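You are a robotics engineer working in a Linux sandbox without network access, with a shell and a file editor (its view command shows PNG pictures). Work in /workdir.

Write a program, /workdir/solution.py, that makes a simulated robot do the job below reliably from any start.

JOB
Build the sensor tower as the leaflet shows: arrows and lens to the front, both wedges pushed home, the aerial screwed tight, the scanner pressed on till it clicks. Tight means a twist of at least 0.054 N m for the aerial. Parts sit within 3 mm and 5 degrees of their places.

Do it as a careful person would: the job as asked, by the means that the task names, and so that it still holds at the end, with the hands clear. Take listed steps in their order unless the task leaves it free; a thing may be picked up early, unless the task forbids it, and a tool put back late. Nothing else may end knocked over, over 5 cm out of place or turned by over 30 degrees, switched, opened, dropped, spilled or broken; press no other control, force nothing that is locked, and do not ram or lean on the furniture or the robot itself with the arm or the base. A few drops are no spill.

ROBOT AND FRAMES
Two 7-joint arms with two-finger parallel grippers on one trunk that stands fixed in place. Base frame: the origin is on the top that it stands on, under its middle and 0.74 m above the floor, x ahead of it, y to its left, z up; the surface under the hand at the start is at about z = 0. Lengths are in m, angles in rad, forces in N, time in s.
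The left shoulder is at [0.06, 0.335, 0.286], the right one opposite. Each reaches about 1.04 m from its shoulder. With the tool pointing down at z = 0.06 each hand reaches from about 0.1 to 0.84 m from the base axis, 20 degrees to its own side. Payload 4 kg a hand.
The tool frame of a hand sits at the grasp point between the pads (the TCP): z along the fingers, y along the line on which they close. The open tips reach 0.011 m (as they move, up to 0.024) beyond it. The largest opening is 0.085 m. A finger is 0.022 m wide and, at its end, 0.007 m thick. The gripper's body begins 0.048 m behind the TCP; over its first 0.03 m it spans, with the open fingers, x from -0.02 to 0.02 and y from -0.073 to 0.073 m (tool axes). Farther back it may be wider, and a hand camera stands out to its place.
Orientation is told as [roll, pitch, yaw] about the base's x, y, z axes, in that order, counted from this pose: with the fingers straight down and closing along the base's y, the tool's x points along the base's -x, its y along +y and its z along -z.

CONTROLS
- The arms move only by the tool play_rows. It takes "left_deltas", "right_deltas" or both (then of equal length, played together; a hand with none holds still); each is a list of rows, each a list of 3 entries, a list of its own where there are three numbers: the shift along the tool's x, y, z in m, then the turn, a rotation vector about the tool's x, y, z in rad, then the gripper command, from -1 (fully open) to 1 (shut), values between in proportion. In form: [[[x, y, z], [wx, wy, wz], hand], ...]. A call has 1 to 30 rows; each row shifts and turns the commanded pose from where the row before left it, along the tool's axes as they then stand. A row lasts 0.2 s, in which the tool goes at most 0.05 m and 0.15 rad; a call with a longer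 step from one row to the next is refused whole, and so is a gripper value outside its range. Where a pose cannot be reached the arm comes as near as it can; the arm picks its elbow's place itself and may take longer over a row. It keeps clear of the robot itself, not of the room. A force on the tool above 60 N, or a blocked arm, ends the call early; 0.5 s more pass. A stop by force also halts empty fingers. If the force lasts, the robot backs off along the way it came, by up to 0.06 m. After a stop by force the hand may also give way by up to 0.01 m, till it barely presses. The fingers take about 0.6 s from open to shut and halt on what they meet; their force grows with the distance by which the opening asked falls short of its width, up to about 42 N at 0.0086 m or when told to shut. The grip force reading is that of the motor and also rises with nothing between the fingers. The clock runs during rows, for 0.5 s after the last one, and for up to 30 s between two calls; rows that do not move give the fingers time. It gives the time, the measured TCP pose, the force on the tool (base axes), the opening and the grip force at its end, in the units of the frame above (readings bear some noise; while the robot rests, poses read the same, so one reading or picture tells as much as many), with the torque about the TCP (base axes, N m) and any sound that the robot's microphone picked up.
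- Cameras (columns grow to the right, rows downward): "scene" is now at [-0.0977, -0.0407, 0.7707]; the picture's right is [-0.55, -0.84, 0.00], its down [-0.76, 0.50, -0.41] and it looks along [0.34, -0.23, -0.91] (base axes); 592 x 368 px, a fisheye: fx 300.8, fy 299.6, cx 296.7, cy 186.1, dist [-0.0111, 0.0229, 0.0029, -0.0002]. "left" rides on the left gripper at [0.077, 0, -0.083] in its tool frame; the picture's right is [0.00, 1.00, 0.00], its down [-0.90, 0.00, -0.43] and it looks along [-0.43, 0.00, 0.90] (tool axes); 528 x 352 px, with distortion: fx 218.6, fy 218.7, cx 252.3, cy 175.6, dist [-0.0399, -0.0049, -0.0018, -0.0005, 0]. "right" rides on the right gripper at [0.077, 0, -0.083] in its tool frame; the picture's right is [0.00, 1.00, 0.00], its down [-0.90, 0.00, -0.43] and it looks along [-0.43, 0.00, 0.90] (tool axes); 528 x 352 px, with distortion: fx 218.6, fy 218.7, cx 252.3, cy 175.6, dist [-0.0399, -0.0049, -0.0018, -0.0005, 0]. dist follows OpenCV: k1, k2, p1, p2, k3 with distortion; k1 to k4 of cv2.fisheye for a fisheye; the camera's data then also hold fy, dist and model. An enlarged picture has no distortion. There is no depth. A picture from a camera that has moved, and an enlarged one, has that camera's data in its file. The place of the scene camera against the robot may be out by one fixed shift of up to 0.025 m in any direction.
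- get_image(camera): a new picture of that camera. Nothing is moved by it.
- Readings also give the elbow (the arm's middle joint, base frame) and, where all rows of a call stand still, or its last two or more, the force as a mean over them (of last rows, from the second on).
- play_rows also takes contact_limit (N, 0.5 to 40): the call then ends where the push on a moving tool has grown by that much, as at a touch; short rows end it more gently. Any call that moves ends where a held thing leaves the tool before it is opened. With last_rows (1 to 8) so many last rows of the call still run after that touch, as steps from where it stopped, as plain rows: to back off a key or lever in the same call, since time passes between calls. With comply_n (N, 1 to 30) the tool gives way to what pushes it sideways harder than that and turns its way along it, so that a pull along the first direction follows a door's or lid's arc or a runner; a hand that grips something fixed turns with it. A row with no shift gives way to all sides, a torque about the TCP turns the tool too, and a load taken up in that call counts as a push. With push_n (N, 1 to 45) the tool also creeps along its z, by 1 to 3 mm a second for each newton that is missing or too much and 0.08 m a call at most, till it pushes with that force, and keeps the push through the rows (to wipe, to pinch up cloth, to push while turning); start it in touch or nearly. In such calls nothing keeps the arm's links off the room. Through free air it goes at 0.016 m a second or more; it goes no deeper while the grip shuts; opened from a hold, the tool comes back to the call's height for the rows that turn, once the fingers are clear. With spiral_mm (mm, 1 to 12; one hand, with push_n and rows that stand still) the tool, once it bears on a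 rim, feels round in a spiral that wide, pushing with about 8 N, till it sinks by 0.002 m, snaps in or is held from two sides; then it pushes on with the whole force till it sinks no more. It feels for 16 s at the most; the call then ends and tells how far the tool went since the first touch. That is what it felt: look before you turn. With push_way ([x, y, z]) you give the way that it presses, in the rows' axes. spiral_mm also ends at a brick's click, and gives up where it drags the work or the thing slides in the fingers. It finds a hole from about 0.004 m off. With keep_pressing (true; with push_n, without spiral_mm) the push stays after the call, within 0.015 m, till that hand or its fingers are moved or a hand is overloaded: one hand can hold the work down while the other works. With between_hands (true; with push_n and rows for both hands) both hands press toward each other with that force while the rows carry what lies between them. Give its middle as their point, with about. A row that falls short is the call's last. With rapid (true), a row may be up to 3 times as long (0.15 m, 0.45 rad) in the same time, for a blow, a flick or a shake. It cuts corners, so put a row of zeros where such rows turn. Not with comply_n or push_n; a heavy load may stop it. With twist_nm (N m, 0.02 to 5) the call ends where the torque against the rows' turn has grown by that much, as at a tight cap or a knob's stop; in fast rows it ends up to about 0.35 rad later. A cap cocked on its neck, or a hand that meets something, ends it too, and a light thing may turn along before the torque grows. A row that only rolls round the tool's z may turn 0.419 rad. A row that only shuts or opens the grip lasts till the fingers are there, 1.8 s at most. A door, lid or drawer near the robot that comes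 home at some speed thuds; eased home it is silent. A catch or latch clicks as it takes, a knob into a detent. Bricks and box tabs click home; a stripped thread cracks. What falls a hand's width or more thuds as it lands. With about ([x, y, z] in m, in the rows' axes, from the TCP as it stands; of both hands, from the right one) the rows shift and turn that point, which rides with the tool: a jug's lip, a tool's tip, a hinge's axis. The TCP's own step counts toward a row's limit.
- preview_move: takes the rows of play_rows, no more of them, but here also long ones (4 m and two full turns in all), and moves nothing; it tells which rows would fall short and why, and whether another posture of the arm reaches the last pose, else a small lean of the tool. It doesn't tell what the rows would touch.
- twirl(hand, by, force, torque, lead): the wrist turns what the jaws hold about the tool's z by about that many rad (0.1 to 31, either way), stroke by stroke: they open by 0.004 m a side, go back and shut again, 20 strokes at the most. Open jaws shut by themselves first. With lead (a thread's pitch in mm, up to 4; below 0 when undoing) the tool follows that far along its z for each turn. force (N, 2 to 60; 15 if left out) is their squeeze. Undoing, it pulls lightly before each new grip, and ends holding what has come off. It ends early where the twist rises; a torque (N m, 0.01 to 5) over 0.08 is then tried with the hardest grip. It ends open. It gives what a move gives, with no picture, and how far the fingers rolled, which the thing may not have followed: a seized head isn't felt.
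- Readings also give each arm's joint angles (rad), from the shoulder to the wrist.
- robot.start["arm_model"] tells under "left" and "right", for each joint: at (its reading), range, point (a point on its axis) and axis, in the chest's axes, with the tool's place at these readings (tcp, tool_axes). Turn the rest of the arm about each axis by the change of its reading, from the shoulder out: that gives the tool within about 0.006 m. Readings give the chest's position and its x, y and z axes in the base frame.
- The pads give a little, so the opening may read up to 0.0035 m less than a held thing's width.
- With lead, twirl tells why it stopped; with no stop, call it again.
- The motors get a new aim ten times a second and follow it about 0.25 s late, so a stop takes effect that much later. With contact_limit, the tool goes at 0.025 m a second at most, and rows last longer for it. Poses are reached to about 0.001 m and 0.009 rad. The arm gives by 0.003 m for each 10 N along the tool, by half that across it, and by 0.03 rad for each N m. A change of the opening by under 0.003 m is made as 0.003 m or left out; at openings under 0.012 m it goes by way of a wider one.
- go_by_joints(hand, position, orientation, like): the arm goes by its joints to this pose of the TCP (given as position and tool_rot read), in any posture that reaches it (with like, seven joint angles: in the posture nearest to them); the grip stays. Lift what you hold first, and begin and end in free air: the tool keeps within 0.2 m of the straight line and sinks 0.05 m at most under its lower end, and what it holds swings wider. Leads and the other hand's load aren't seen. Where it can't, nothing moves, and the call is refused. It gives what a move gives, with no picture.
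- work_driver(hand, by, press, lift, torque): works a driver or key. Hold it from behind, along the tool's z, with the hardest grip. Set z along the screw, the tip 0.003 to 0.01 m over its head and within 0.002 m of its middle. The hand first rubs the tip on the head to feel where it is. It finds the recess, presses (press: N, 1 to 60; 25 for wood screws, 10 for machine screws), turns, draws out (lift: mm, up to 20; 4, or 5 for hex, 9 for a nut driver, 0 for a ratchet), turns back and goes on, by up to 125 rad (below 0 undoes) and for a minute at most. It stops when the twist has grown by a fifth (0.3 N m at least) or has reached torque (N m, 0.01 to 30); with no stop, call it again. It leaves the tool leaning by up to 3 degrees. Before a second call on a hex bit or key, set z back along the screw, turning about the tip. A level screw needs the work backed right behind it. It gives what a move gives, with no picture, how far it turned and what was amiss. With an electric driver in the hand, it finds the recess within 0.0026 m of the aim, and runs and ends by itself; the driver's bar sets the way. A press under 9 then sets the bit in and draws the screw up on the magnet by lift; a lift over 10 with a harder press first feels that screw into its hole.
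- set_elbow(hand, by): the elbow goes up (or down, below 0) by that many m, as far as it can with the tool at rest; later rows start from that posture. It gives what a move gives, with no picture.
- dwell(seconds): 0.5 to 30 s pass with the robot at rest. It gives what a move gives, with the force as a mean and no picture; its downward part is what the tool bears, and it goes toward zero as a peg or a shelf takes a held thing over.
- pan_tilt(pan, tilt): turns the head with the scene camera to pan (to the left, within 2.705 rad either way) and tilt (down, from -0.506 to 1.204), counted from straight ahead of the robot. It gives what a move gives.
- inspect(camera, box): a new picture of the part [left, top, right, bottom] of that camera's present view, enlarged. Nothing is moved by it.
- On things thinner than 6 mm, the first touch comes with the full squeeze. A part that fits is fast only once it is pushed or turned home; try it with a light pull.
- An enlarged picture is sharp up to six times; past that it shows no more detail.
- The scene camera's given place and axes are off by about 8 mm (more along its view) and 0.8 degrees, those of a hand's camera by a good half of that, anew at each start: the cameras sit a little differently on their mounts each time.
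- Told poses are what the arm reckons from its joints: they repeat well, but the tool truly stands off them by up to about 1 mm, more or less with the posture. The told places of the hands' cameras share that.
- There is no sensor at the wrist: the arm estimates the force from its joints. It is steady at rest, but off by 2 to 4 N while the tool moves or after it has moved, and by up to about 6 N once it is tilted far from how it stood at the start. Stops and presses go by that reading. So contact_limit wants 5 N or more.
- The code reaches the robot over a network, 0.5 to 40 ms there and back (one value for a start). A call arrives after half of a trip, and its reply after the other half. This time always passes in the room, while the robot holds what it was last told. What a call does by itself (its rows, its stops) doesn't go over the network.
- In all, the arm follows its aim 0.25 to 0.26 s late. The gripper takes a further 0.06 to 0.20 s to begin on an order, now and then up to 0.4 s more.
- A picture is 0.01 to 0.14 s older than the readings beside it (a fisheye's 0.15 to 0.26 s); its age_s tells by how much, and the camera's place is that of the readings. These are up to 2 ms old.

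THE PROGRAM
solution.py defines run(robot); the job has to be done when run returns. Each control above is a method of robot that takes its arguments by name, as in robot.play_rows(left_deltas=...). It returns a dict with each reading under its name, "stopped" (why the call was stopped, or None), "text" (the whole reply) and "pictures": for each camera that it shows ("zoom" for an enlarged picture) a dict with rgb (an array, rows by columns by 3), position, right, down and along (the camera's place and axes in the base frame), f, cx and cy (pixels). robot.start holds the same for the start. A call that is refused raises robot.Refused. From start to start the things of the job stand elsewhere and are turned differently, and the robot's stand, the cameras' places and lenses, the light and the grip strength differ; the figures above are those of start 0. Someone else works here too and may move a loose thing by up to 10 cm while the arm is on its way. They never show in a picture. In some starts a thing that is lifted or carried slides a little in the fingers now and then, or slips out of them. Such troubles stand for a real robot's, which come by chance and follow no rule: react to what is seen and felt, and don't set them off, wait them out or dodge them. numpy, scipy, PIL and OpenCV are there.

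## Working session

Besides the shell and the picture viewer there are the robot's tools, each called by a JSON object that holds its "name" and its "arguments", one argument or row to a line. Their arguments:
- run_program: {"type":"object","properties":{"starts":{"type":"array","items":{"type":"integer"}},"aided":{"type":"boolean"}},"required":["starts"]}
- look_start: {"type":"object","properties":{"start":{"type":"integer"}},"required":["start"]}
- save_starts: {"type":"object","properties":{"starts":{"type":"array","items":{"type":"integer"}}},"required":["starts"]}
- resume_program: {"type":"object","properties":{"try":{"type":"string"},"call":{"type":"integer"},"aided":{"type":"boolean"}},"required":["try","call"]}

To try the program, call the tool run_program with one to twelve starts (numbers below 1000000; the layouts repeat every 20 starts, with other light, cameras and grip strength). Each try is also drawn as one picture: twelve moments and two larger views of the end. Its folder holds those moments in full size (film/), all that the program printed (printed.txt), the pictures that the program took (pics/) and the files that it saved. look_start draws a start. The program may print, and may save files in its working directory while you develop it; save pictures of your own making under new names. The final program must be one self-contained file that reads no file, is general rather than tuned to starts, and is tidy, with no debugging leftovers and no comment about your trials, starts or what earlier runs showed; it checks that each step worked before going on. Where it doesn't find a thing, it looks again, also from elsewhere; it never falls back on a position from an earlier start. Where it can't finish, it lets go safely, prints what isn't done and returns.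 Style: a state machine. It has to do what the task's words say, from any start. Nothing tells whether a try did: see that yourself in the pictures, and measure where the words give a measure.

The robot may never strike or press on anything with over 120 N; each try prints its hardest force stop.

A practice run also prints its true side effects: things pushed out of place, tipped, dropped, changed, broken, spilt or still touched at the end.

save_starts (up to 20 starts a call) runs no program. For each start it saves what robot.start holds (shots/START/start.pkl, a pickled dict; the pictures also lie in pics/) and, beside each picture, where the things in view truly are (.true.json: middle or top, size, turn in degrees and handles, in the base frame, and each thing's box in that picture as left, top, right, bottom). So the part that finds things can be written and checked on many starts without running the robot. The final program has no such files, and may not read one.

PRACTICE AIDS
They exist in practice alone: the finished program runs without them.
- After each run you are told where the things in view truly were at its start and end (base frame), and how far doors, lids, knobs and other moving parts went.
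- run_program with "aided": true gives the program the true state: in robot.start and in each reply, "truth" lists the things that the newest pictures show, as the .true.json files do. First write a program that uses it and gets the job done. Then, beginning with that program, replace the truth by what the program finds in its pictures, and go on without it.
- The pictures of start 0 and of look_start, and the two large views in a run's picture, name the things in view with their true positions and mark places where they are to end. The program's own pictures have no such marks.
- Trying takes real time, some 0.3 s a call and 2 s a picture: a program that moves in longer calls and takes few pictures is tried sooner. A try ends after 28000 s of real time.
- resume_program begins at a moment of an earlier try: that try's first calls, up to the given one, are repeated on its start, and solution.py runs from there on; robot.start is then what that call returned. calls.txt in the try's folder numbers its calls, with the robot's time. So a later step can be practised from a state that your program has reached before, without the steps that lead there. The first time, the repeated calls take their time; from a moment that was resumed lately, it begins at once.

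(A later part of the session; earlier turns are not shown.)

```bash
cd /workdir; awk '/== slide_in left/{f=1} f' runs/020_start5/notes.txt | grep -v "error\|view left\|view right\|guess" | cut -c1-330 | grep -v "^left_\|^right_\|^chest\|^head" | head -150
```

```text
== slide_in left wedge call 218 t=389.5
      #219 t=391.4 play_rows right 7 {'contact_limit': 10} p=[356.3 163.1 132.5] F=[0.8, -1.2, 0.2] gap=0.0128 gf=30.3   
   held 0.9 [-0.27  0.79 -0.44  0.11  1.15 -0.06]
   tower 1.72 [-0.03  0.24  0.16 -0.04 -0.06  0.21]
   mates 0.81 [ 0.33  0.2   0.04 -0.06 -0.03  0.04]
   slid 15.7 [15.72  0.09  1.1   0.01 -0.96  0.12]
      #222 t=393.9 play_rows right 8 {'contact_limit': 10} p=[358.8 148.  132.5] F=[-0.6, 0.1, 1.0] gap=0.0128 gf=29.9   
   held 0.96 [-0.09  0.    0.01  0.09  0.09 -0.03]
   tower 1.63 [0.03 0.56 0.64 0.17 0.28 0.09]
   mates 0.86 [ 0.25  0.22  0.09 -0.04  0.07 -0.12]
   slid 0.3 [0.3  0.28 0.43 0.07 0.24 0.29]
== release left wedge call 224 t=393.9
      #225 t=394.9 play_rows right 1  p=[359.  146.7 131.2] F=[0.6, -0.6, -0.2] gap=0.0208 gf=0.1   
      #226 t=398.5 play_rows right 15 {'contact_limit': 12} p=[359.1 150.1 202.6] F=[0.9, -1.3, -1.5] gap=0.0208 gf=0.1   
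== pinch left wedge call 226 t=398.5
      #227 t=399.4 play_rows right 1  p=[359.1 150.1 202.4] F=[0.9, -1.3, -1.3] gap=0.0384 gf=0.0   
      #228 t=404.4 go_by_joints right   p=[361.3 135.5 187.1] F=[0.6, -1.0, -0.9] gap=0.0389 gf=0.0   
   tower 1.73 [ 0.49 -0.42 -0.52  0.16 -0.33  0.09]
      #230 t=405.3 play_rows right 1  p=[360.  135.7 185.7] F=[1.0, -1.3, -0.5] gap=0.0384 gf=0.1   
      #231 t=409.2 play_rows right 17 {'contact_limit': 7} p=[360.3 136.1 136.1] F=[0.7, -0.2, 1.4] gap=0.0384 gf=0.0   
      #232 t=414.7 play_rows right 1  p=[360.2 136.3 136.9] F=[0.7, -0.1, 0.6] gap=0.0265 gf=29.3   
      #233 t=415.6 play_rows right 1  p=[360.2 136.3 136.9] F=[0.9, -0.8, 0.8] gap=0.0384 gf=0.2   
      #234 t=419.1 play_rows right 15 {'contact_limit': 12} p=[360.3 135.6 207.6] F=[0.6, -1.0, -0.8] gap=0.0384 gf=0.0   
== verify left wedge call 234 t=419.1
   tower 1.76 [ 0.12 -0.04 -0.45 -0.01  0.05 -0.06]
   sits left wedge 0.98 0.73 [ 0.02 -0.21  0.92  0.3  -0.03 -0.11]
== choose left wedge call 235 t=419.1
== approach right wedge call 235 t=419.1
      #236 t=422.8 go_by_joints right   p=[ 467.5 -329.3  693.2] F=[1.7, -0.2, 0.6] gap=0.0384 gf=0.0   
      #237 t=423.7 play_rows left 1  p=[467.8 328.1 693.4] F=[-2.0, -2.3, -1.7] gap=0.0283 gf=0.1   
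      #238 t=427.9 go_by_joints left   p=[ 238.7 -251.5  101.5] F=[0.3, -1.2, -2.0] gap=0.0283 gf=0.0   
   round [(1.99), (1.21)] [0.15 0.   0.  ]
   loose 1.99 [-0.75  0.33 -0.16  0.01  0.02 -0.04] [ 238.4 -234.1   -0.2    0.     0.   -87.4]
== grasp right wedge call 239 t=427.9
      #240 t=428.6 play_rows left 1  p=[ 239.1 -250.5  101.6] F=[-1.2, -0.3, -0.3] gap=0.0283 gf=0.0   
      #241 t=432.7 play_rows left 18 {'contact_limit': 7} p=[ 239.1 -250.3   31. ] F=[-0.1, -0.8, -1.7] gap=0.0283 gf=0.0   
   loose 1.94 [-0.45 -0.23  0.26  0.   -0.07 -0.17] [ 238.2 -233.7    0.1    0.    -0.1  -87.6]
      #243 t=433.5 play_rows left 1  p=[ 239.2 -250.5   31.5] F=[0.0, -0.8, -1.6] gap=0.0283 gf=0.0   
      #244 t=434.6 play_rows left 1  p=[ 239.2 -250.5   31.5] F=[0.0, -0.8, -1.4] gap=0.0128 gf=29.6   
== lift right wedge call 244 t=434.6
      #245 t=437.9 play_rows left 14 {'contact_limit': 15} p=[ 238.6 -250.1   86.4] F=[-0.2, 1.4, -0.1] gap=0.0128 gf=29.6   
== carry right wedge call 245 t=437.9
      #246 t=439.8 go_by_joints left   p=[385.   -4.5 175.1] F=[0.3, -2.0, -1.9] gap=0.0128 gf=29.8   
== lower right wedge call 246 t=439.8
   held 0.94 [-0.36  0.86  1.46  0.15  3.62 -0.01]
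   tower 1.77 [-0.69 -0.57  0.11  0.   -0.3   0.37]
   mates 0.87 [-0.72  0.13  0.02  0.01  0.04  0.02]
      #249 t=441.5 play_rows left 4  p=[385.7  -3.5 175.7] F=[-0.3, -0.7, 0.1] gap=0.0128 gf=29.2   
      #250 t=443.8 play_rows left 9 {'contact_limit': 7} p=[385.8  -3.8 134.2] F=[0.5, 0.2, -0.3] gap=0.0128 gf=29.6   
   held 0.88 [ 0.04  0.04  0.04  0.12 -0.03  0.11]
   tower 1.73 [-0.31  0.03  0.1   0.06 -0.02 -0.13]
   mates 0.88 [-0.36 -0.08 -0.03  0.03  0.1   0.01]
      #253 t=444.9 play_rows left 1  p=[384.7  -3.9 134. ] F=[-0.8, 1.6, -0.4] gap=0.0128 gf=29.3   
== slide_in right wedge call 253 t=444.9
      #254 t=446.9 play_rows left 7 {'contact_limit': 10} p=[383.    7.9 133.4] F=[-0.6, -0.9, 0.3] gap=0.0128 gf=29.5   
   held 0.89 [-0.25 -0.03 -0.11  0.16  0.85 -0.07]
   tower 1.79 [0.22 0.07 0.09 0.   0.03 0.03]
   mates 0.74 [-0.39 -0.13 -0.01  0.    0.06 -0.12]
   slid 15.5 [15.45  0.17  0.54  0.33 -0.77  0.11]
      #257 t=449.4 play_rows left 8 {'contact_limit': 10} p=[380.2  22.5 133.6] F=[-0.8, -1.8, -2.6] gap=0.0128 gf=29.7   
   held 0.86 [-0.08  0.07  0.    0.05  0.1  -0.09]
   tower 1.74 [-0.12  0.09  0.07 -0.01 -0.11  0.04]
   mates 0.89 [-0.61  0.21  0.02  0.02  0.04  0.22]
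   slid 0.8 [ 0.84 -0.84  0.69 -0.01 -0.27 -0.21]
== release right wedge call 259 t=449.4
      #260 t=451.2 play_rows left 1  p=[380.4  22.8 133.4] F=[-0.7, -1.0, -2.4] gap=0.0204 gf=0.0   
      #261 t=454.7 play_rows left 15 {'contact_limit': 12} p=[381.6  18.2 204. ] F=[-1.3, -0.3, -1.7] gap=0.0208 gf=0.0   
== pinch right wedge call 261 t=454.7
      #262 t=455.8 play_rows left 1  p=[381.6  18.2 204. ] F=[-1.3, -0.4, -1.6] gap=0.0384 gf=0.2   
      #263 t=460.8 go_by_joints left   p=[377.5  35.8 185.6] F=[-1.9, -0.3, -0.8] gap=0.0384 gf=0.0   
   tower 1.7 [-0.11 -0.18  0.05 -0.1   0.39 -0.02]
      #265 t=461.7 play_rows left 1  p=[377.4  34.8 186.3] F=[-0.2, 0.3, 0.4] gap=0.0384 gf=0.1   
      #266 t=465.6 play_rows left 17 {'contact_limit': 7} p=[377.8  34.2 136.7] F=[-0.2, -0.4, 0.4] gap=0.0384 gf=0.1   
      #267 t=471.1 play_rows left 1  p=[377.8  34.2 136.6] F=[-0.4, -0.3, 0.4] gap=0.0265 gf=29.4   
      #268 t=472.0 play_rows left 1  p=[377.8  34.2 136.6] F=[-0.2, -0.4, 0.4] gap=0.0384 gf=0.2   
      #269 t=475.5 play_rows left 15 {'contact_limit': 12} p=[377.8  34.6 207.4] F=[0.4, 0.0, -0.1] gap=0.0384 gf=0.1   
== verify right wedge call 269 t=475.5
   tower 1.59 [ 0.08 -0.   -0.04 -0.04  0.01  0.03]
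   sits right wedge 1.0 0.61 [ 0.27  0.08  0.95 -0.27 -0.45  0.06]
== choose right wedge call 270 t=475.5
== approach aerial call 270 t=475.5
      #271 t=476.6 play_rows left 1  p=[377.9  34.6 207. ] F=[0.6, 0.1, -1.0] gap=0.0275 gf=0.0   
      #272 t=479.0 go_by_joints left   p=[344.1 305.2 161.6] F=[-0.5, -1.7, 0.3] gap=0.0275 gf=0.0   
      #273 t=480.0 go_by_joints left   p=[344.1 304.7 131.6] F=[-1.0, 0.0, -1.3] gap=0.0275 gf=0.0   
   holder 1.82 [-0.64 -0.73  0.48 -0.08  0.15  0.14]
   loose 1.66 [0.13 0.16 0.15 0.   0.   0.  ] [344.1 305.2  12.2   0.    0.  -82.5]
== grasp aerial call 274 t=480.0
      #275 t=480.8 play_rows left 1  p=[344.1 304.7 131.9] F=[-0.9, 0.0, -1.3] gap=0.0275 gf=0.1   
      #276 t=485.1 play_rows left 19 {'contact_limit': 7} p=[343.6 304.9  62.3] F=[-0.1, 0.2, -0.2] gap=0.0275 gf=0.1   
   loose 1.61 [-0.16  0.04  0.23  0.    0.    0.  ] [344.2 305.3  12.4   0.    0.  -82.5]
      #278 t=485.9 play_rows left 1  p=[343.8 304.9  62.7] F=[-0.1, 0.2, 0.0] gap=0.0275 gf=0.1   
      #279 t=486.8 play_rows left 1  p=[343.8 304.9  62.7] F=[-0.1, 0.3, 0.2] gap=0.012 gf=29.5   
== lift aerial call 279 t=486.8
      #280 t=490.1 play_rows left 14 {'contact_limit': 15} p=[344.2 305.3 117.1] F=[-0.7, 0.1, -1.7] gap=0.012 gf=30.2   
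== carry aerial call 280 t=490.1
      #281 t=491.3 go_by_joints left   p=[344.1 304.3 146.9] F=[-0.3, -0.8, -0.9] gap=0.012 gf=29.1   
      #282 t=496.8 go_by_joints left   p=[423.6  38.8 193.2] F=[-1.2, -0.2, 0.0] gap=0.012 gf=29.6   
== lower aerial call 282 t=496.8
   held 0.65 [-0.    0.5  -0.01 -0.17 -0.03  0.03]
   tower 1.75 [ 0.03  0.18 -0.33  0.11 -0.05 -0.06]
   mates 0.97 [ 0.05 -0.02  0.    0.02  0.04 -0.05]
      #285 t=498.0 play_rows left 1  p=[424.7  39.2 193.2] F=[-2.4, 0.8, -0.4] gap=0.012 gf=29.8   
      #286 t=499.7 play_rows left 6 {'contact_limit': 7} p=[424.5  39.  167.1] F=[0.0, -0.8, 0.0] gap=0.012 gf=30.3   
   held 0.68 [-0.02 -0.08 -0.03  0.02 -0.05  0.04]
   tower 1.75 [-0.13  0.09 -0.05  0.04  0.02  0.03]
   mates 0.97 [ 0.06 -0.01 -0.02  0.02  0.04 -0.05]
      #289 t=500.9 play_rows left 1  p=[424.5  39.  167.2] F=[0.0, -0.7, 0.0] gap=0.012 gf=30.0   
== screw_on aerial call 289 t=500.9
      #290 t=504.6 play_rows left 20 {'contact_limit': 6} p=[424.4  38.8 156.9] F=[-0.4, 1.2, 1.0] gap=0.012 gf=29.8 ['stopped in row 16 (left hand): the force on the tool changed by as much as was asked; the commanded pose now l']  
   advanced 3.9 [ 0.08 -0.13  3.94 -0.   -0.1   0.19]
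   held 0.7 [ 0.02  0.01 -0.02  0.15 -0.01  0.03]
   tower 1.61 [-0.02 -0.33 -0.08  0.02  0.01  0.09]
   mates 0.97 [-0.06  0.19  0.01  0.    0.05  0.08]
   on stud 4.0 [-0.22 -0.08  4.01 -0.04  0.06 -0.07]
      #293 t=562.0 twirl left  {'by': 12.0, 'force': 15, 'torque': 0.075, 'lead': 1.0} p=[424.5  39.3 155.6] F=[0.2, 0.4, -1.7] gap=0.0189 gf=0.0 ['fingers rolled: 12.008', 'strokes: 6'] [('fingers rolled', 12.008), ('strokes', 6)] 
   twirled 2.7 t: 562.0
fingers rolled: 12.008
strokes: 6
      #295 t=608.7 twirl left  {'by': 12.0, 'force': 15, 'torque': 0.075, 'lead': 1.0} p=[423.9  39.2 154.5] F=[-0.6, -1.3, -1.0] gap=0.0189 gf=0.2 ['fingers rolled: 12.008', 'strokes: 5'] [('fingers rolled', 12.008), ('strokes', 5)] 
   twirled 1.6 t: 608.7
fingers rolled: 12.008
strokes: 5
      #297 t=630.9 twirl left  {'by': 12.0, 'force': 15, 'torque': 0.075, 'lead': 1.0} p=[424.5  38.2 153.4] F=[-1.3, 1.0, -0.4] gap=0.0189 gf=0.0 ['fingers rolled: 0.733', 'strokes: 2', 'stopped: the twist at the wrist rose to the torque asked for'] [('fingers rolled', 0.733), ('strokes', 2)] 
   twirled 0.5 t: 630.9
fingers rolled: 0.733
strokes: 2
stopped: the twist at the wrist rose to the torque asked for
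== release aerial call 298 t=630.9
      #299 t=631.6 play_rows left 1  p=[424.5  38.2 153.3] F=[-1.3, 1.1, -0.4] gap=0.0189 gf=0.1   
      #300 t=635.2 play_rows left 15 {'contact_limit': 12} p=[423.9  37.6 224.3] F=[0.3, 0.3, -1.1] gap=0.0189 gf=0.2   
== verify aerial call 300 t=635.2
   tower 1.6 [ 0.17 -0.1   0.28  0.01 -0.05  0.52]
   sits aerial 0.85 0.6 [ 0.03 -0.28  0.57 -0.3  -0.88  0.03]
== choose aerial call 301 t=635.2
== approach scanner call 301 t=635.2
      #302 t=639.1 go_by_joints left   p=[467.7 328.6 693.4] F=[-3.6, -2.6, -0.9] gap=0.0189 gf=0.1   
      #303 t=640.0 play_rows right 1  p=[ 467.5 -328.7  692.9] F=[1.6, -0.3, 0.9] gap=0.0645 gf=0.0   
      #304 t=644.0 go_by_joints right   p=[198.9 210.  120.3] F=[0.5, -3.5, 0.7] gap=0.0645 gf=0.0   
   loose 1.82 [1.32 0.37 0.36 0.   0.   0.  ] [200.9 211.    0.3   0.1  -0.   -2.2]
== grasp scanner call 305 t=644.0
      #306 t=644.8 play_rows right 1  p=[200.6 210.8 120.6] F=[0.0, -2.9, 0.3] gap=0.0645 gf=0.2   
      #307 t=648.9 play_rows right 18 {'contact_limit': 7} p=[200.7 211.   50.9] F=[0.3, -0.8, 0.2] gap=0.0645 gf=0.0   
   loose 1.75 [-0.23 -0.57 -0.45  0.    0.    0.  ] [200.7 210.5  -0.1   0.1  -0.   -2.2]
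      #309 t=649.7 play_rows right 1  p=[200.6 211.   51. ] F=[0.4, -0.8, 0.3] gap=0.0645 gf=0.1   
      #310 t=651.1 play_rows right 1  p=[200.6 210.6  50.7] F=[0.5, -0.8, 0.0] gap=0.0473 gf=29.6   
== lift scanner call 310 t=651.1
      #311 t=654.4 play_rows right 14 {'contact_limit': 15} p=[200.2 210.4 105.5] F=[1.0, -1.9, -2.3] gap=0.0473 gf=29.7   
== carry scanner call 311 t=654.4
      #312 t=656.8 go_by_joints right   p=[279.5 127.1 229.7] F=[0.3, -0.7, -1.5] gap=0.0473 gf=29.7   
      #313 t=659.2 go_by_joints right   p=[368.   85.2 193.9] F=[-0.1, -1.3, -1.4] gap=0.0473 gf=29.5   
```

```bash
cd /workdir; for s in 5 4; do awk '/== press_on/{f=1} f' runs/020_start$s/notes.txt | grep -v "error\|view left\|view right\|guess" | cut -c1-300 | grep -v "^left_\|^right_\|^chest\|^head" | head -50; done; grep -A3 "twirl" runs/020_start4/notes.txt | grep "#\|twirled"| cut -c1-300; grep -B2 -A28 "twirled 0.5" runs/020_start5/notes.txt | grep "^left"; awk '/== slide_in/{f=1} f' runs/020_start4/notes.txt | grep -v "error\|view left\|view right" | cut -c1-200 | grep -B16 -A12 '!!'
```

```text
== press_on scanner call 320 t=663.6
      #321 t=668.0 play_rows right 18 {'contact_limit': 8} p=[368.9  85.  151.5] F=[0.1, -1.5, 0.9] gap=0.0473 gf=29.5 ['stopped in row 18 (right hand): the force on the tool changed by as much as was asked; the commanded pose now ']  
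   advanced 1.2 [ 0.15  0.    1.24  0.18 -0.15 -0.02]
   held 0.76 [ 0.04 -0.06 -0.03  0.08 -0.04  0.01]
   tower 1.68 [ 0.08  0.34  0.09  0.01 -0.03 -0.08]
   mates 0.94 [-0.05  0.05 -0.01 -0.    0.01  0.19]
   on boss 1.2 [-0.3   0.15  1.24  0.19 -0.07  0.02]
      #324 t=670.4 play_rows right 5 {'push_n': 10, 'push_way': [0.001718595385078513, -0.0037325438328064692, 0.999991557237579]} p=[369.1  85.5 151.3] F=[-1.8, -3.8, 9.5] gap=0.0473 gf=30.0   
   pressed 1.0 [0.02 0.39 1.04 0.18 0.12 0.02]
      #325 t=671.9 play_rows right 5 {'push_n': 15, 'push_way': [0.002718592614008173, -0.0007325568646190642, 0.9999960362994639]} p=[369.1  85.4 151.2] F=[-2.7, -4.4, 14.8] gap=0.0473 gf=29.6   
   pressed 0.9 [0.05 0.29 0.94 0.15 0.   0.13]
      #326 t=673.4 play_rows right 5 {'push_n': 20, 'push_way': [0.0027200582829714037, -0.0027331074698289442, 0.9999925656756131]} p=[369.2  85.4 150.2] F=[-3.1, -5.4, 17.5] gap=0.0473 gf=29.6 ['heard: snap'] [('heard', 'snap')] 
   pressed -0.1 [ 0.04  0.3  -0.06  0.23  0.1   0.13]
      #327 t=674.9 play_rows right 5 {'push_n': 26, 'push_way': [0.0017200610577059287, -0.0007331182055877546, 0.9999982519622994]} p=[369.3  85.6 150.1] F=[-4.6, -6.7, 25.0] gap=0.0473 gf=30.1   
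   pressed -0.2 [ 0.35  0.36 -0.16  0.2  -0.01  0.02]
      #328 t=676.4 play_rows right 5 {'push_n': 33, 'push_way': [0.0017185953850785136, -0.00273255057596238, 0.9999947897850527]} p=[369.2  86.2 148. ] F=[-5.3, -6.6, 30.5] gap=0.0473 gf=30.0   
   pressed -2.3 [ 0.84  0.94 -2.26  0.27 -0.21  0.13]
   held 0.78 [-0.02 -0.08 -2.58  0.1  -0.19  0.02]
   tower 1.67 [-0.8   0.77  0.14 -0.03 -0.14  0.05]
   mates 0.92 [-0.18  0.02  0.06  0.02  0.06  0.08]
== release scanner call 330 t=676.4
      #331 t=678.9 play_rows right 1  p=[368.8  85.9 148.1] F=[0.2, -1.8, -0.6] gap=0.0565 gf=0.0   
      #332 t=682.4 play_rows right 15 {'contact_limit': 12} p=[368.5  85.  200.4] F=[1.2, -0.6, -1.3] gap=0.0567 gf=0.0   
== verify scanner call 332 t=682.4
   tower 1.53 [ 0.37 -0.94 -0.42 -0.01  0.03 -0.12]
   sits scanner 0.73 0.63 [-0.52 -0.24  0.45 -1.34  0.43  0.14]
   sits scanner 0.69 0.2 [-0.41 -0.9   3.09  0.92  0.17  0.13]
   sits scanner 0.6 0.08 [-0.23 -0.18  8.25 -0.    0.47  0.02]
   sits scanner 0.61 -0.05 [-0.32 -1.83 14.78  0.33  0.02  0.03]
== choose scanner call 333 t=682.4
== inspect scanner call 333 t=682.4
      #334 t=692.7 go_by_joints right   p=[378.4  48.2 241.4] F=[0.0, -2.0, -0.4] gap=0.0565 gf=0.1   
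   tower 1.56 [0.27 0.15 0.53 0.04 0.04 0.06]
      #336 t=699.4 go_by_joints right   p=[396.6 114.1 241.2] F=[0.9, -1.6, -0.9] gap=0.0565 gf=0.1   
   tower 1.49 [ 0.    0.31 -0.22 -0.09  0.11 -0.05]
      #338 t=706.8 go_by_joints right   p=[329.2  86.3 241.8] F=[0.8, -1.4, -0.4] gap=0.0565 gf=0.2   
   tower 1.57 [-0.31 -0.27  0.14  0.14 -0.1   0.08]
   sits roof 0.87 1.0 [-0.19 -0.15 -0.5   0.28  0.27  0.1 ]
   sits roof 0.95 1.0 [ 0.08 -0.1  -0.29 -0.08  0.41  0.03]
   sits roof 0.98 0.97 [ 0.1   0.18 -0.35  0.27  0.04  0.15]
   sits left wedge 1.0 0.96 [0.47 0.18 0.51 0.28 0.05 0.27]
   sits left wedge 0.92 0.5 [ 1.11  0.41  0.72  0.22 -0.26  0.32]
   sits left wedge 0.97 0.5 [ 0.72 -0.39  0.35 -0.23 -0.3   0.21]
   sits right wedge 0.98 0.54 [ 0.52  0.17  0.48 -0.37  0.28 -0.43]
   sits right wedge 0.92 0.01 [ 0.53  0.06  0.32 -0.    0.03  0.08]
   sits right wedge 0.92 0.24 [ 0.72  0.55  0.28  0.25 -0.13 -0.41]
   sits aerial 0.85 0.61 [-0.07 -0.16  0.85 -0.6  -0.01 -0.  ]
   sits aerial 0.81 0.34 [-0.1   0.1   0.03  0.44  0.17 -0.02]
   sits aerial 0.92 0.36 [ 0.41  0.09 -0.23  0.22 -0.19 -0.06]
   sits scanner 0.84 0.41 [ 0.2   0.43  0.35  1.36 -0.65 -0.16]
== press_on scanner call 359 t=691.8
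      #360 t=696.4 play_rows left 20 {'contact_limit': 8} p=[287.7 -12.1 151.5] F=[0.3, -1.5, 2.5] gap=0.0475 gf=28.3 ['stopped in row 20 (left hand): the force on the tool changed by as much as was asked; the commanded pose now l']  
   advanced 0.8 [-0.67  0.1   0.81  0.21  0.04  0.13]
   held 0.76 [ 0.03 -0.03 -0.04 -0.04 -0.01  0.01]
   tower 1.62 [-0.01  0.03 -0.07  0.03 -0.02 -0.01]
   mates 0.83 [-0.06 -0.11 -0.08 -0.05  0.01  0.07]
   on boss 0.9 [-0.64  0.16  0.87  0.13  0.05  0.15]
      #363 t=698.7 play_rows left 5 {'push_n': 10, 'push_way': [0.004763821644367473, 0.0045547040142734285, 0.9999782801014644]} p=[287.8 -12.5 151.4] F=[-0.5, -0.1, 10.1] gap=0.0475 gf=28.3   
   pressed 0.8 [-0.72  0.52  0.77  0.07  0.05  0.04]
      #364 t=700.3 play_rows left 5 {'push_n': 15, 'push_way': [0.004764935618893575, 0.003559194782250139, 0.9999823136041204]} p=[287.7 -12.6 151.3] F=[0.5, -0.7, 13.5] gap=0.0475 gf=28.6   
   pressed 0.7 [-0.72  0.71  0.67  0.18  0.17  0.15]
      #365 t=701.8 play_rows left 5 {'push_n': 20, 'push_way': [0.006763787781516354, 0.005554622212533854, 0.9999616979399375]} p=[287.9 -12.8 150.3] F=[-0.3, -0.3, 16.8] gap=0.0475 gf=28.6 ['heard: snap'] [('heard', 'snap')] 
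   pressed -0.3 [-0.9   0.82 -0.33  0.07  0.17  0.04]
      #366 t=703.4 play_rows left 5 {'push_n': 26, 'push_way': [0.006764901738218621, 0.0035591601927784226, 0.9999707838148044]} p=[287.9 -12.9 150.3] F=[-1.4, 1.5, 24.9] gap=0.0475 gf=28.5   
   pressed -0.3 [-0.95  0.92 -0.33  0.07  0.23  0.04]
      #367 t=704.9 play_rows left 5 {'push_n': 33, 'push_way': [0.0077648751505194295, 0.0035591383981439647, 0.9999635189584462]} p=[288.1 -13.1 148.7] F=[-1.9, 3.3, 31.8] gap=0.0475 gf=28.5   
   pressed -1.9 [-1.34  1.34 -1.93  0.3   0.46 -0.02]
   held 0.78 [ 0.14  0.04 -1.45 -0.02  0.36  0.04]
   tower 1.6 [ 0.49 -0.07  0.02 -0.07  0.06  0.04]
   mates 0.85 [ 0.03 -0.1  -0.08 -0.05 -0.    0.1 ]
== release scanner call 369 t=704.9
      #370 t=707.1 play_rows left 1  p=[288.  -12.9 148.7] F=[0.9, -1.7, 0.1] gap=0.0567 gf=0.1   
      #371 t=710.7 play_rows left 15 {'contact_limit': 12} p=[286.4 -12.4 204.4] F=[1.4, -1.8, -0.3] gap=0.0567 gf=0.1   
== verify scanner call 371 t=710.7
   tower 1.4 [-0.03  0.02 -0.59  0.09 -0.08 -0.06]
   sits scanner 0.72 0.51 [0.19 0.3  1.09 0.48 1.18 0.03]
   sits scanner 0.71 0.51 [0.63 0.22 2.35 0.42 1.28 0.04]
   sits scanner 0.51 -0.0 [ 0.64 -1.29  8.29 -0.31 -0.69  0.12]
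   sits scanner 0.39 -0.05 [ 1.08 -1.08 12.92 -0.41  0.26  0.05]
== choose scanner call 372 t=710.7
== inspect scanner call 372 t=710.7
      #373 t=723.3 go_by_joints left   p=[307.2  20.4 240.5] F=[1.1, -1.6, 0.3] gap=0.0567 gf=0.1   
   tower 1.46 [-0.31  0.39 -0.2  -0.12 -0.18  0.09]
      #375 t=729.9 go_by_joints left   p=[306.8 -48.1 240.7] F=[0.7, -0.8, 0.4] gap=0.0567 gf=0.0   
   tower 1.49 [ 0.21 -0.01  0.23 -0.19  0.22 -0.2 ]
      #377 t=736.6 go_by_joints left   p=[248.1 -13.7 240.8] F=[1.9, -2.4, -0.1] gap=0.0567 gf=0.1   
   tower 1.36 [-0.2   0.35 -0.15  0.42  0.03  0.14]
   sits roof 0.97 1.0 [ 0.61 -0.35 -0.86 -0.31  0.13  0.06]
   sits roof 0.9 0.98 [-0.14 -0.11 -0.12  0.11 -0.15  0.32]
   sits roof 0.95 0.96 [ 0.07  0.01 -0.23  0.01  0.08  0.21]
   sits left wedge 0.88 0.32 [ 0.96  0.58  0.5   0.25 -0.13 -0.26]
   sits left wedge 0.88 0.55 [ 0.67  0.38  0.61 -0.09  0.12  0.23]
   sits left wedge 0.98 0.35 [ 0.92 -0.08  0.4   0.06 -0.31  0.31]
   sits right wedge 0.98 0.5 [ 0.63  0.26  0.43 -0.21  0.16  0.07]
   sits right wedge 0.92 0.53 [ 0.81  0.02  0.48 -0.4   0.1   0.13]
   sits right wedge 0.87 0.26 [ 1.27  0.58  0.44  0.02 -0.24 -0.17]
   sits aerial 0.93 0.46 [-0.46  0.19  0.35 -0.26 -0.05  0.  ]
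   sits aerial 0.71 0.64 [-0.08  0.25  0.12  0.01 -0.3   0.03]
   sits aerial 0.82 0.45 [ 0.34  0.11 -0.06  0.23 -0.45  0.01]
   sits scanner 0.72 0.33 [-0.28  0.29  1.19  1.56 -1.01 -0.09]
      #332 t=577.8 twirl left  {'by': 12.0, 'force': 15, 'torque': 0.075, 'lead': 1.0} p=[337.1 -66.1 154.9] F=[1.4, -1.2, 0.8] gap=0.0189 gf=0.0 ['fingers rolled: 12.008', 'strokes: 5'] [('fingers rolled', 12.008), ('strokes', 5)] 
   twirled 2.5 t: 577.8
      #334 t=634.5 twirl left  {'by': 12.0, 'force': 15, 'torque': 0.075, 'lead': 1.0} p=[336.6 -66.3 153.8] F=[1.8, -0.7, 0.9] gap=0.0189 gf=0.0 ['fingers rolled: 12.008', 'strokes: 6'] [('fingers rolled', 12.008), ('strokes', 6)] 
   twirled 1.4 t: 634.5
      #336 t=648.0 twirl left  {'by': 12.0, 'force': 15, 'torque': 0.075, 'lead': 1.0} p=[335.8 -66.9 153.6] F=[1.5, -1.1, 1.3] gap=0.0184 gf=0.0 ['fingers rolled: 0.733', 'strokes: 2', 'stopped: the twist at the wrist rose to the torque asked for'] [('fingers rolled', 0.733), ('strokes', 2)] 
   twirled 1.2 t: 648.0
left_position: [0.4245, 0.0382, 0.1534]
left_tool_rot: [-0.009, 0.0, 2.337]
left_ft_force: [-1.3, 1.0, -0.4]
left_mean force: [-1.13, 1.2, -0.45]
left_moment: [-0.07, -0.23, 0.08]
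left_finger_gap: 0.0189
left_grip_force: 0.0
left_joint angles: [0.55, 0.543, -0.192, 1.667, 0.133, 0.944, 0.01]
left_elbow: [0.2471, 0.2218, 0.6471]
      #271 t=436.9 play_rows left 2  p=[292.4 -99.4 132.4] F=[2.1, -0.7, 1.6] gap=0.0127 gf=29.0   
== slide_in right wedge call 271 t=436.9
      #272 t=438.9 play_rows left 7 {'contact_limit': 10} p=[292.  -87.4 132.5] F=[0.5, -1.9, 0.2] gap=0.0127 gf=28.7   
      guess 0.75 [ 0.07 -0.03  0.03 -0.01 -0.01  0.09]
      guess 0.75 [ 0.14 -0.03  0.   -0.01 -0.09  0.09]
      guess 0.91 [-5.99  0.1   5.12  0.1   4.88  0.23]
   held 0.91 [-5.99  0.1   5.12  0.1   4.88  0.23]
   tower 1.47 [ 0.35 -0.08 -0.18  0.02 -0.14 -0.  ]
   mates 0.72 [-0.3   0.5  -0.01 -0.   -0.02  0.04]
   slid 12.8 [12.78 -0.23 -6.07  0.24 -4.48 -0.36]
      #275 t=442.7 play_rows left 14 {'contact_limit': 10} p=[290.9 -77.2 137.1] F=[1.7, -3.5, -3.9] gap=0.0127 gf=29.1   
      guess 0.54 [0.04 0.04 0.03 0.06 0.09 0.07]
      guess 0.6 [-1.03 -0.19  2.8  -0.08  0.31  0.03]
      guess 0.77 [  2.06  -0.2    2.38  -0.01 -11.4   -0.22]
   held 0.77 [  2.06  -0.2    2.38  -0.01 -11.4   -0.22]
   tower 0.88 [-0.73 -1.72 -0.04  0.28 -0.14  0.84]
!! the tower isn't where it was
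== recover right wedge call 277 t=442.7
== withdraw right wedge call 277 t=442.7
      #278 t=448.6 play_rows left 24 {'contact_limit': 20} p=[ 293.6 -107.9  199.9] F=[0.6, -0.7, -0.1] gap=0.0127 gf=28.6   
      #280 view scene f=354
      #281 view scene f=839
      #282 view scene f=911
      #283 view scene f=807
      #284 view scene f=932
      #285 view scene f=1005
      #286 view scene f=910
   still BASE 1.35 [ 4.67 -0.32 -0.2   0.01  0.09 -0.21]
== carry right wedge call 286 t=448.6
```

View /workdir/runs/020_start5/film.png

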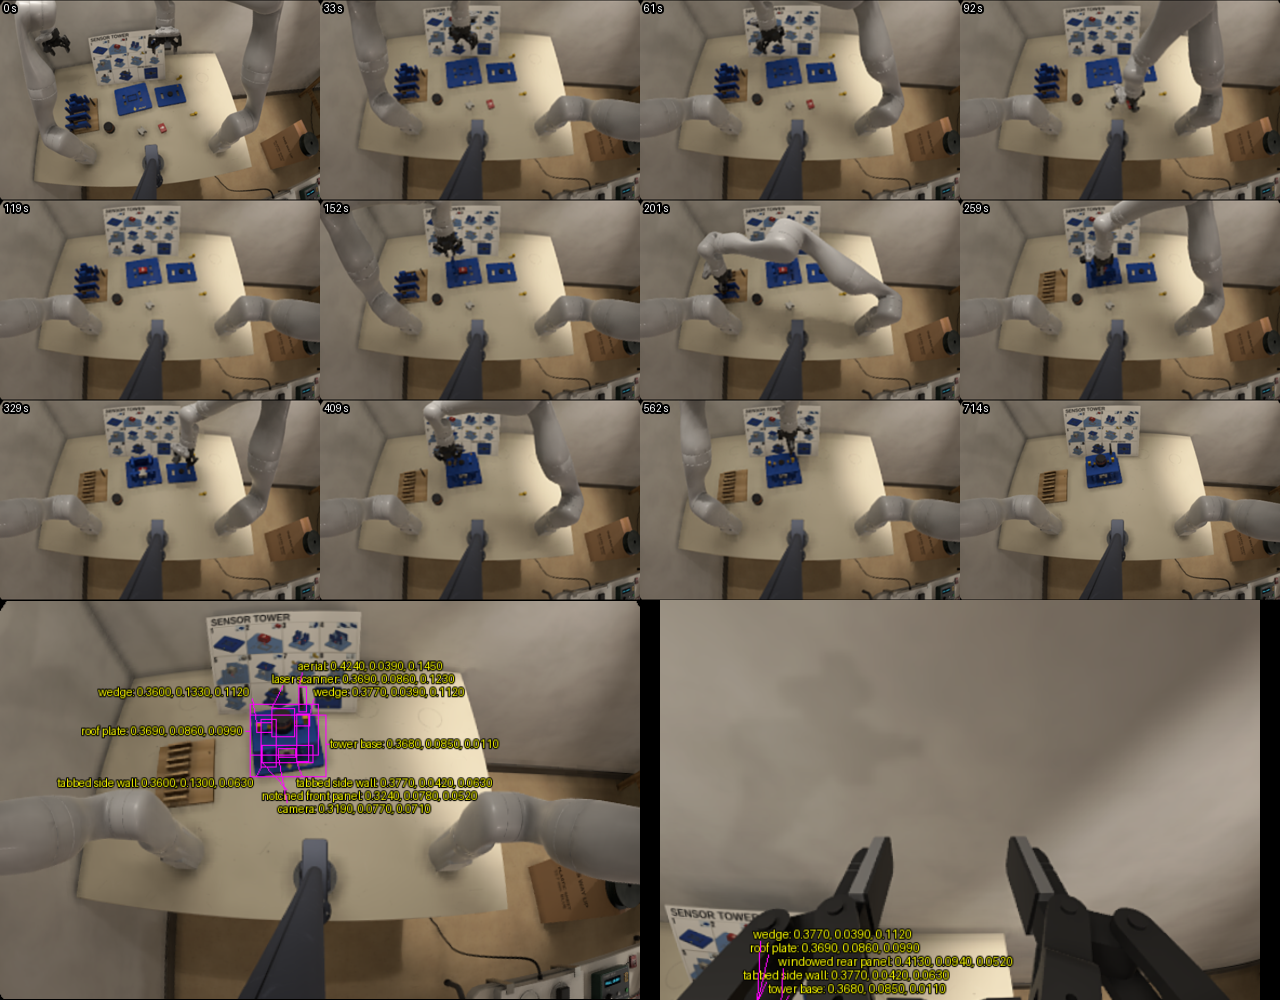

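```bash
cd /workdir; python show.py 020_start4 269 273 276 270 274 277 c3 x0.7; grep -v "error\|view \|guess" runs/020_start0/notes.txt | awk '/== grasp front/{f=1} f' | cut -c1-190 | head -50;  grep -v "error\|view \|guess" runs/020_start1/notes.txt | awk '/== grasp left wall/{f=1} f' | cut -c1-190 | head -36
```

```text
== grasp front panel call 129 t=235.4
      #130 t=236.2 play_rows left 1  p=[274.7 195.4 132.1] F=[-0.3, 0.1, -0.2] gap=0.0285 gf=0.1   
      #131 t=240.3 play_rows left 18 {'contact_limit': 7} p=[274.2 195.2  62.4] F=[-1.1, 1.8, 0.0] gap=0.0285 gf=0.0   
   loose 1.99 [-0.36 -0.14  0.45  0.   -0.01 -0.  ] [274.5 195.7  12.5   0.   -0.  -90.4]
      #133 t=241.1 play_rows left 1  p=[274.5 196.   62.4] F=[0.2, 2.5, 0.2] gap=0.0285 gf=0.1   
      #134 t=242.2 play_rows left 1  p=[274.6 195.6  62.5] F=[-0.2, 2.5, -0.2] gap=0.0129 gf=42.4   
== lift front panel call 134 t=242.2
      #135 t=244.0 play_rows left 14 {'contact_limit': 15} p=[274.8 196.1  91.2] F=[-1.6, 1.3, -1.3] gap=0.0 gf=30.2 ['stopped in row 8 (left hand): the held thing left the tool; the command
!! the hand was stopped: stopped in row 8 (left hand): the held thing left the tool; the commanded pose is now the measured one
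== recover front panel call 135 t=244.0
== survey front panel call 135 t=244.0
      #136 t=247.8 go_by_joints left   p=[467.5 328.7 694.1] F=[-0.5, 0.4, 0.7] gap=0.0 gf=29.9   
   still BASE 1.56 [ 0.35 -0.33  0.    0.02 -0.   -0.19]
   still HOLDER 1.46 [-0.36 -0.14  0.08  0.02  0.02  0.52]
   still ROOF 1.71 [ 0.04  0.    0.02  0.03 -0.04 -0.02]
   still SCANNER 1.85 [ 0.08 -0.03  0.01  0.04 -0.04  3.6 ]
   still CAMERA 1.87 [ 0.05  0.03 -0.02 -0.    0.01  0.35]
   still WEDGE 1.9 [-0.04 -0.    0.    0.   -0.   -0.19]
   still WEDGE 1.84 [ 0.1  -0.01  0.   -0.    0.    0.07]
   seek FRONT [(0.65), (0.65), (0.52), (0.5), (0.4)] [301.3 291.1  64.  -53.7 -90.  101.1]
== choose front panel call 143 t=247.8
== search front panel call 143 t=247.8
      #144 t=255.9 go_by_joints left   p=[152.5  51.9 232.3] F=[-1.7, 0.4, -0.2] gap=0.0 gf=29.9   
   seek FRONT [] False
      #146 t=264.5 go_by_joints left   p=[ 63.  -63.9 233.2] F=[0.0, 0.6, -0.2] gap=0.0 gf=30.7   
   seek FRONT [] False
      #148 t=272.4 go_by_joints left   p=[419.7  71.2 232.9] F=[-0.3, 1.2, -1.3] gap=0.0 gf=30.0   
   seek FRONT [(1.31), (0.92), (0.56), (0.55)] [263.1 197.6  -0.    0.   -0.  -99.7]
== choose front panel call 149 t=272.4
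== approach front panel call 149 t=272.4
      #150 t=274.7 play_rows left 1  p=[419.6  71.1 232.8] F=[-0.3, 1.2, -1.3] gap=0.0289 gf=0.0   
      #151 t=277.2 go_by_joints left   p=[263.8 201.8 140. ] F=[-1.3, -0.7, -1.6] gap=0.0289 gf=0.0   
   loose 0.09 [-2.79  0.26  0.02  0.01 -0.01  0.13] [263.8 200.3   0.    0.   -0.  -99.6]
!! the front panel isn't where it was
== recover front panel call 152 t=277.2
== survey front panel call 152 t=277.2
      #153 t=284.8 go_by_joints left   p=[467.8 328.2 692.6] F=[-0.9, 0.1, -0.5] gap=0.0289 gf=0.2   
   still BASE 1.57 [ 0.31 -0.34 -0.01  0.02 -0.   -0.29]
   still HOLDER 1.46 [-0.29 -0.18  0.06  0.01  0.02  0.6 ]
   still ROOF 1.71 [ 0.01  0.    0.01  0.03 -0.04 -0.03]
   still FRONT 0.39 [ 2.14 -0.24 -0.    0.01 -0.01 -3.04]
   still SCANNER 1.86 [ 0.04 -0.01  0.02  0.04 -0.04  2.96]
   still CAMERA 1.86 [ 0.13 -0.07 -0.02 -0.    0.01  0.49]
   still WEDGE 1.9 [-0.01 -0.07 -0.    0.   -0.    0.11]
   still WEDGE 1.83 [ 0.03 -0.02  0.   -0.    0.    0.03]
   seek FRONT [(0.93), (0.9), (0.5), (0.46), (0.39)] [307.9 278.6  64.  104.  -90.  -68.1]
== choose front panel call 160 t=284.8
== approach front panel call 160 t=284.8
      #161 t=288.2 play_rows right 1  p=[ 467.7 -328.9  693.2] F=[-1.7, 3.0, 2.7] gap=0.0289 gf=0.1   
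      #162 t=293.2 go_by_joints right   p=[215.6 211.9 172.4] F=[-0.6, 1.6, 3.1] gap=0.0289 gf=0.0   
== grasp left wall call 63 t=132.2
      #64 t=133.1 play_rows left 1  p=[318.6 350.6 199.3] F=[-0.1, -0.8, -0.6] gap=0.0287 gf=0.0   
      #65 t=137.2 play_rows left 18 {'contact_limit': 7} p=[318.5 350.3 129.4] F=[0.0, -0.2, 0.5] gap=0.0287 gf=0.1   
   loose 1.94 [ 0.1   0.27 -0.21 -0.02 -0.    0.04] [318.7 350.3  11.8  -0.    0.  -93.8]
      #67 t=138.1 play_rows left 1  p=[318.7 350.3 129.8] F=[0.0, -0.2, 0.9] gap=0.0287 gf=0.1   
      #68 t=139.2 play_rows left 1  p=[318.7 350.3 129.7] F=[0.4, -0.1, 0.6] gap=0.0128 gf=30.8   
== lift left wall call 68 t=139.2
      #69 t=141.4 play_rows left 14 {'contact_limit': 15} p=[318.5 350.1 164. ] F=[-0.5, -0.4, -0.2] gap=0.0 gf=25.3 ['stopped in row 9 (left hand): the held thing left the tool; the command
!! the hand was stopped: stopped in row 9 (left hand): the held thing left the tool; the commanded pose is now the measured one
== recover left wall call 69 t=141.4
== survey left wall call 69 t=141.4
      #70 t=146.2 go_by_joints left   p=[467.7 328.7 693.9] F=[-3.2, 1.0, 0.1] gap=0.0 gf=25.0   
   still BASE 1.41 [ 0.56 -0.5  -0.    0.01  0.    0.07]
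   still HOLDER 1.5 [-0.03  2.11  0.25 -0.09 -0.05 -0.54]
   still ROOF 1.78 [-0.02 -0.09  0.23  0.02 -0.05 -0.  ]
   still SCANNER 1.83 [-0.   -0.02  0.04  0.02 -0.03 -0.  ]
   still CAMERA 1.79 [-0.07 -0.   -0.03 -0.    0.   -0.14]
   still WEDGE 1.83 [ 0.04 -0.01  0.    0.    0.   -0.01]
   still WEDGE 1.73 [ 0.07  0.04  0.01 -0.01  0.    0.24]
   seek WALL [(1.85), (1.85), (1.76), (1.73), (1.11)] [328.1 356.1   0.2  -0.1   0.1 -93.6]
== choose left wall call 77 t=146.2
== approach left wall call 77 t=146.2
      #78 t=149.4 play_rows left 1  p=[467.3 328.6 693.1] F=[-3.2, 1.0, 0.3] gap=0.0287 gf=0.0   
      #79 t=155.2 go_by_joints left   p=[327.4 355.8 187.6] F=[0.3, -0.2, -0.8] gap=0.0287 gf=0.1   
   loose -0.11 [-1.26  4.56 -0.01 -0.02 -0.    1.18] [332.8 357.1   0.2  -0.1   0.1 -92.4]
!! the left wall isn't where it was
== recover left wall call 80 t=155.2
== survey left wall call 80 t=155.2
      #81 t=161.0 go_by_joints left   p=[467.4 328.6 693.2] F=[-4.3, 0.3, -0.4] gap=0.0287 gf=0.1   
   still BASE 1.42 [ 0.59 -0.45 -0.    0.01  0.    0.04]
   still HOLDER 1.48 [-0.02  2.14  0.28 -0.07 -0.06 -0.54]
   still ROOF 1.78 [-0.02 -0.09  0.23  0.02 -0.06  0.  ]
   still WALL 1.85 [ 0.03 -0.27  0.21 -0.06  0.08 -0.02]
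   still SCANNER 1.81 [-0.   -0.01  0.04  0.02 -0.03  0.  ]
   still CAMERA 1.8 [-0.09  0.02 -0.03 -0.    0.   -0.16]
   still WEDGE 1.83 [ 0.   -0.04  0.   -0.   -0.   -0.05]
```

View /workdir/m.png

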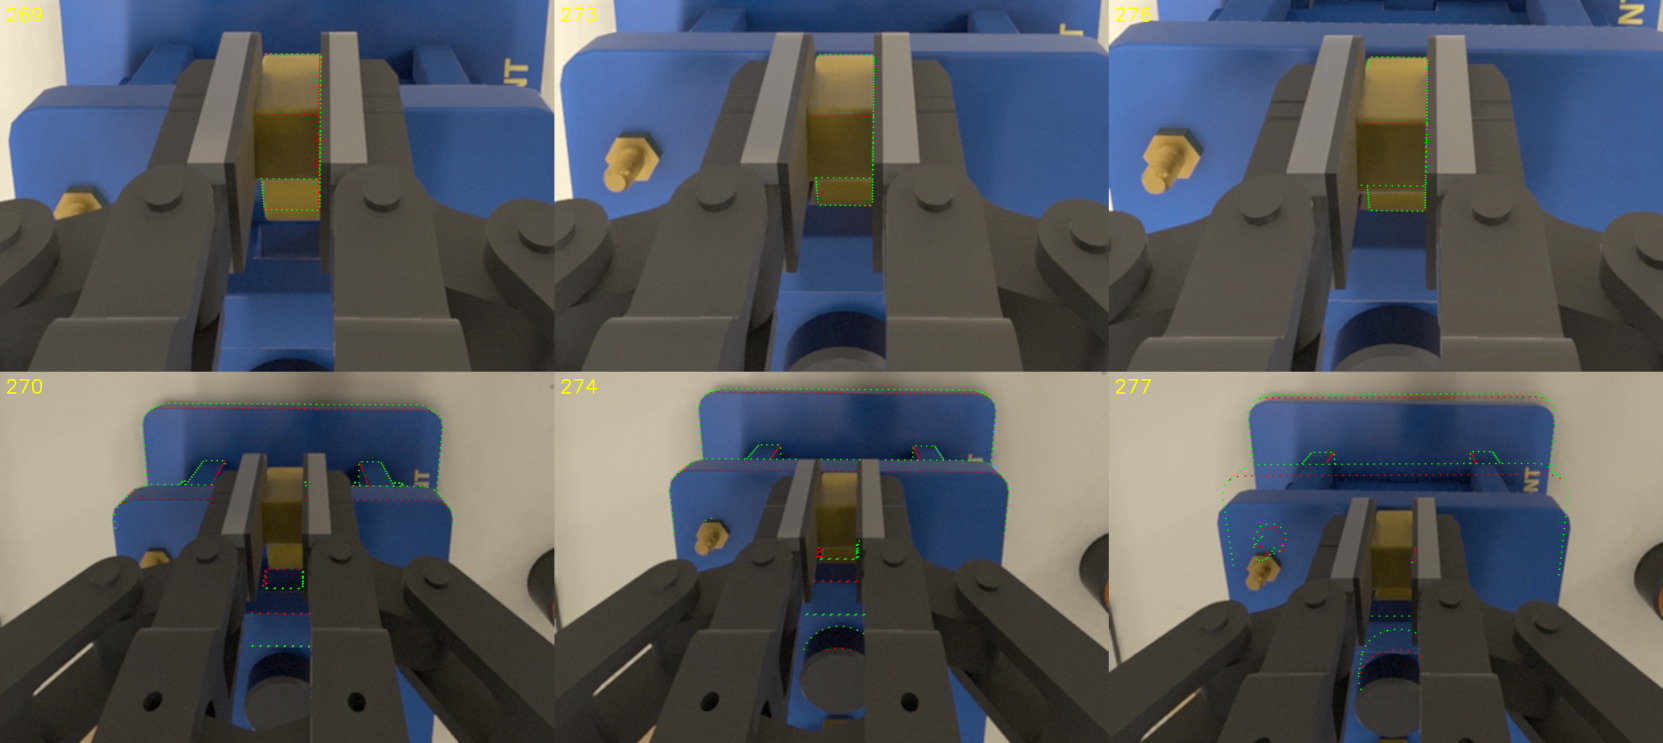

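```bash
cd /workdir; cat > solution.py <<'E'
import numpy as np
def run(robot):
    def show(tag, r):
        print(tag, r["left_tool_rot"], r["left_moment"], r["left_finger_gap"], r["left_grip_force"], r.get("heard") or "", (r["stopped"] or "")[:50])
    def row(w, g, n=1, **k):
        return robot.play_rows(left_deltas=[[[0,0,0],[0,0,w],g]]*n, **k)
    show("open", robot.dwell(seconds=0.5))
    show("shut", row(0, 1))
    for k in range(12):
        show("fwd %.3f" % (0.025*(k+1)), row(0.025, 1))
    for k in range(8):
        show("fwd %.2f" % (0.3+0.1*(k+1)), row(0.05, 1, 2))
    show("open", row(0, 0.55))
    show("shut", row(0, 1))
    for k in range(8):
        show("back", row(-0.03, 1))
    for k in range(6):
        show("back", row(-0.1, 1, 2))
E
```

```text
(no output)
```

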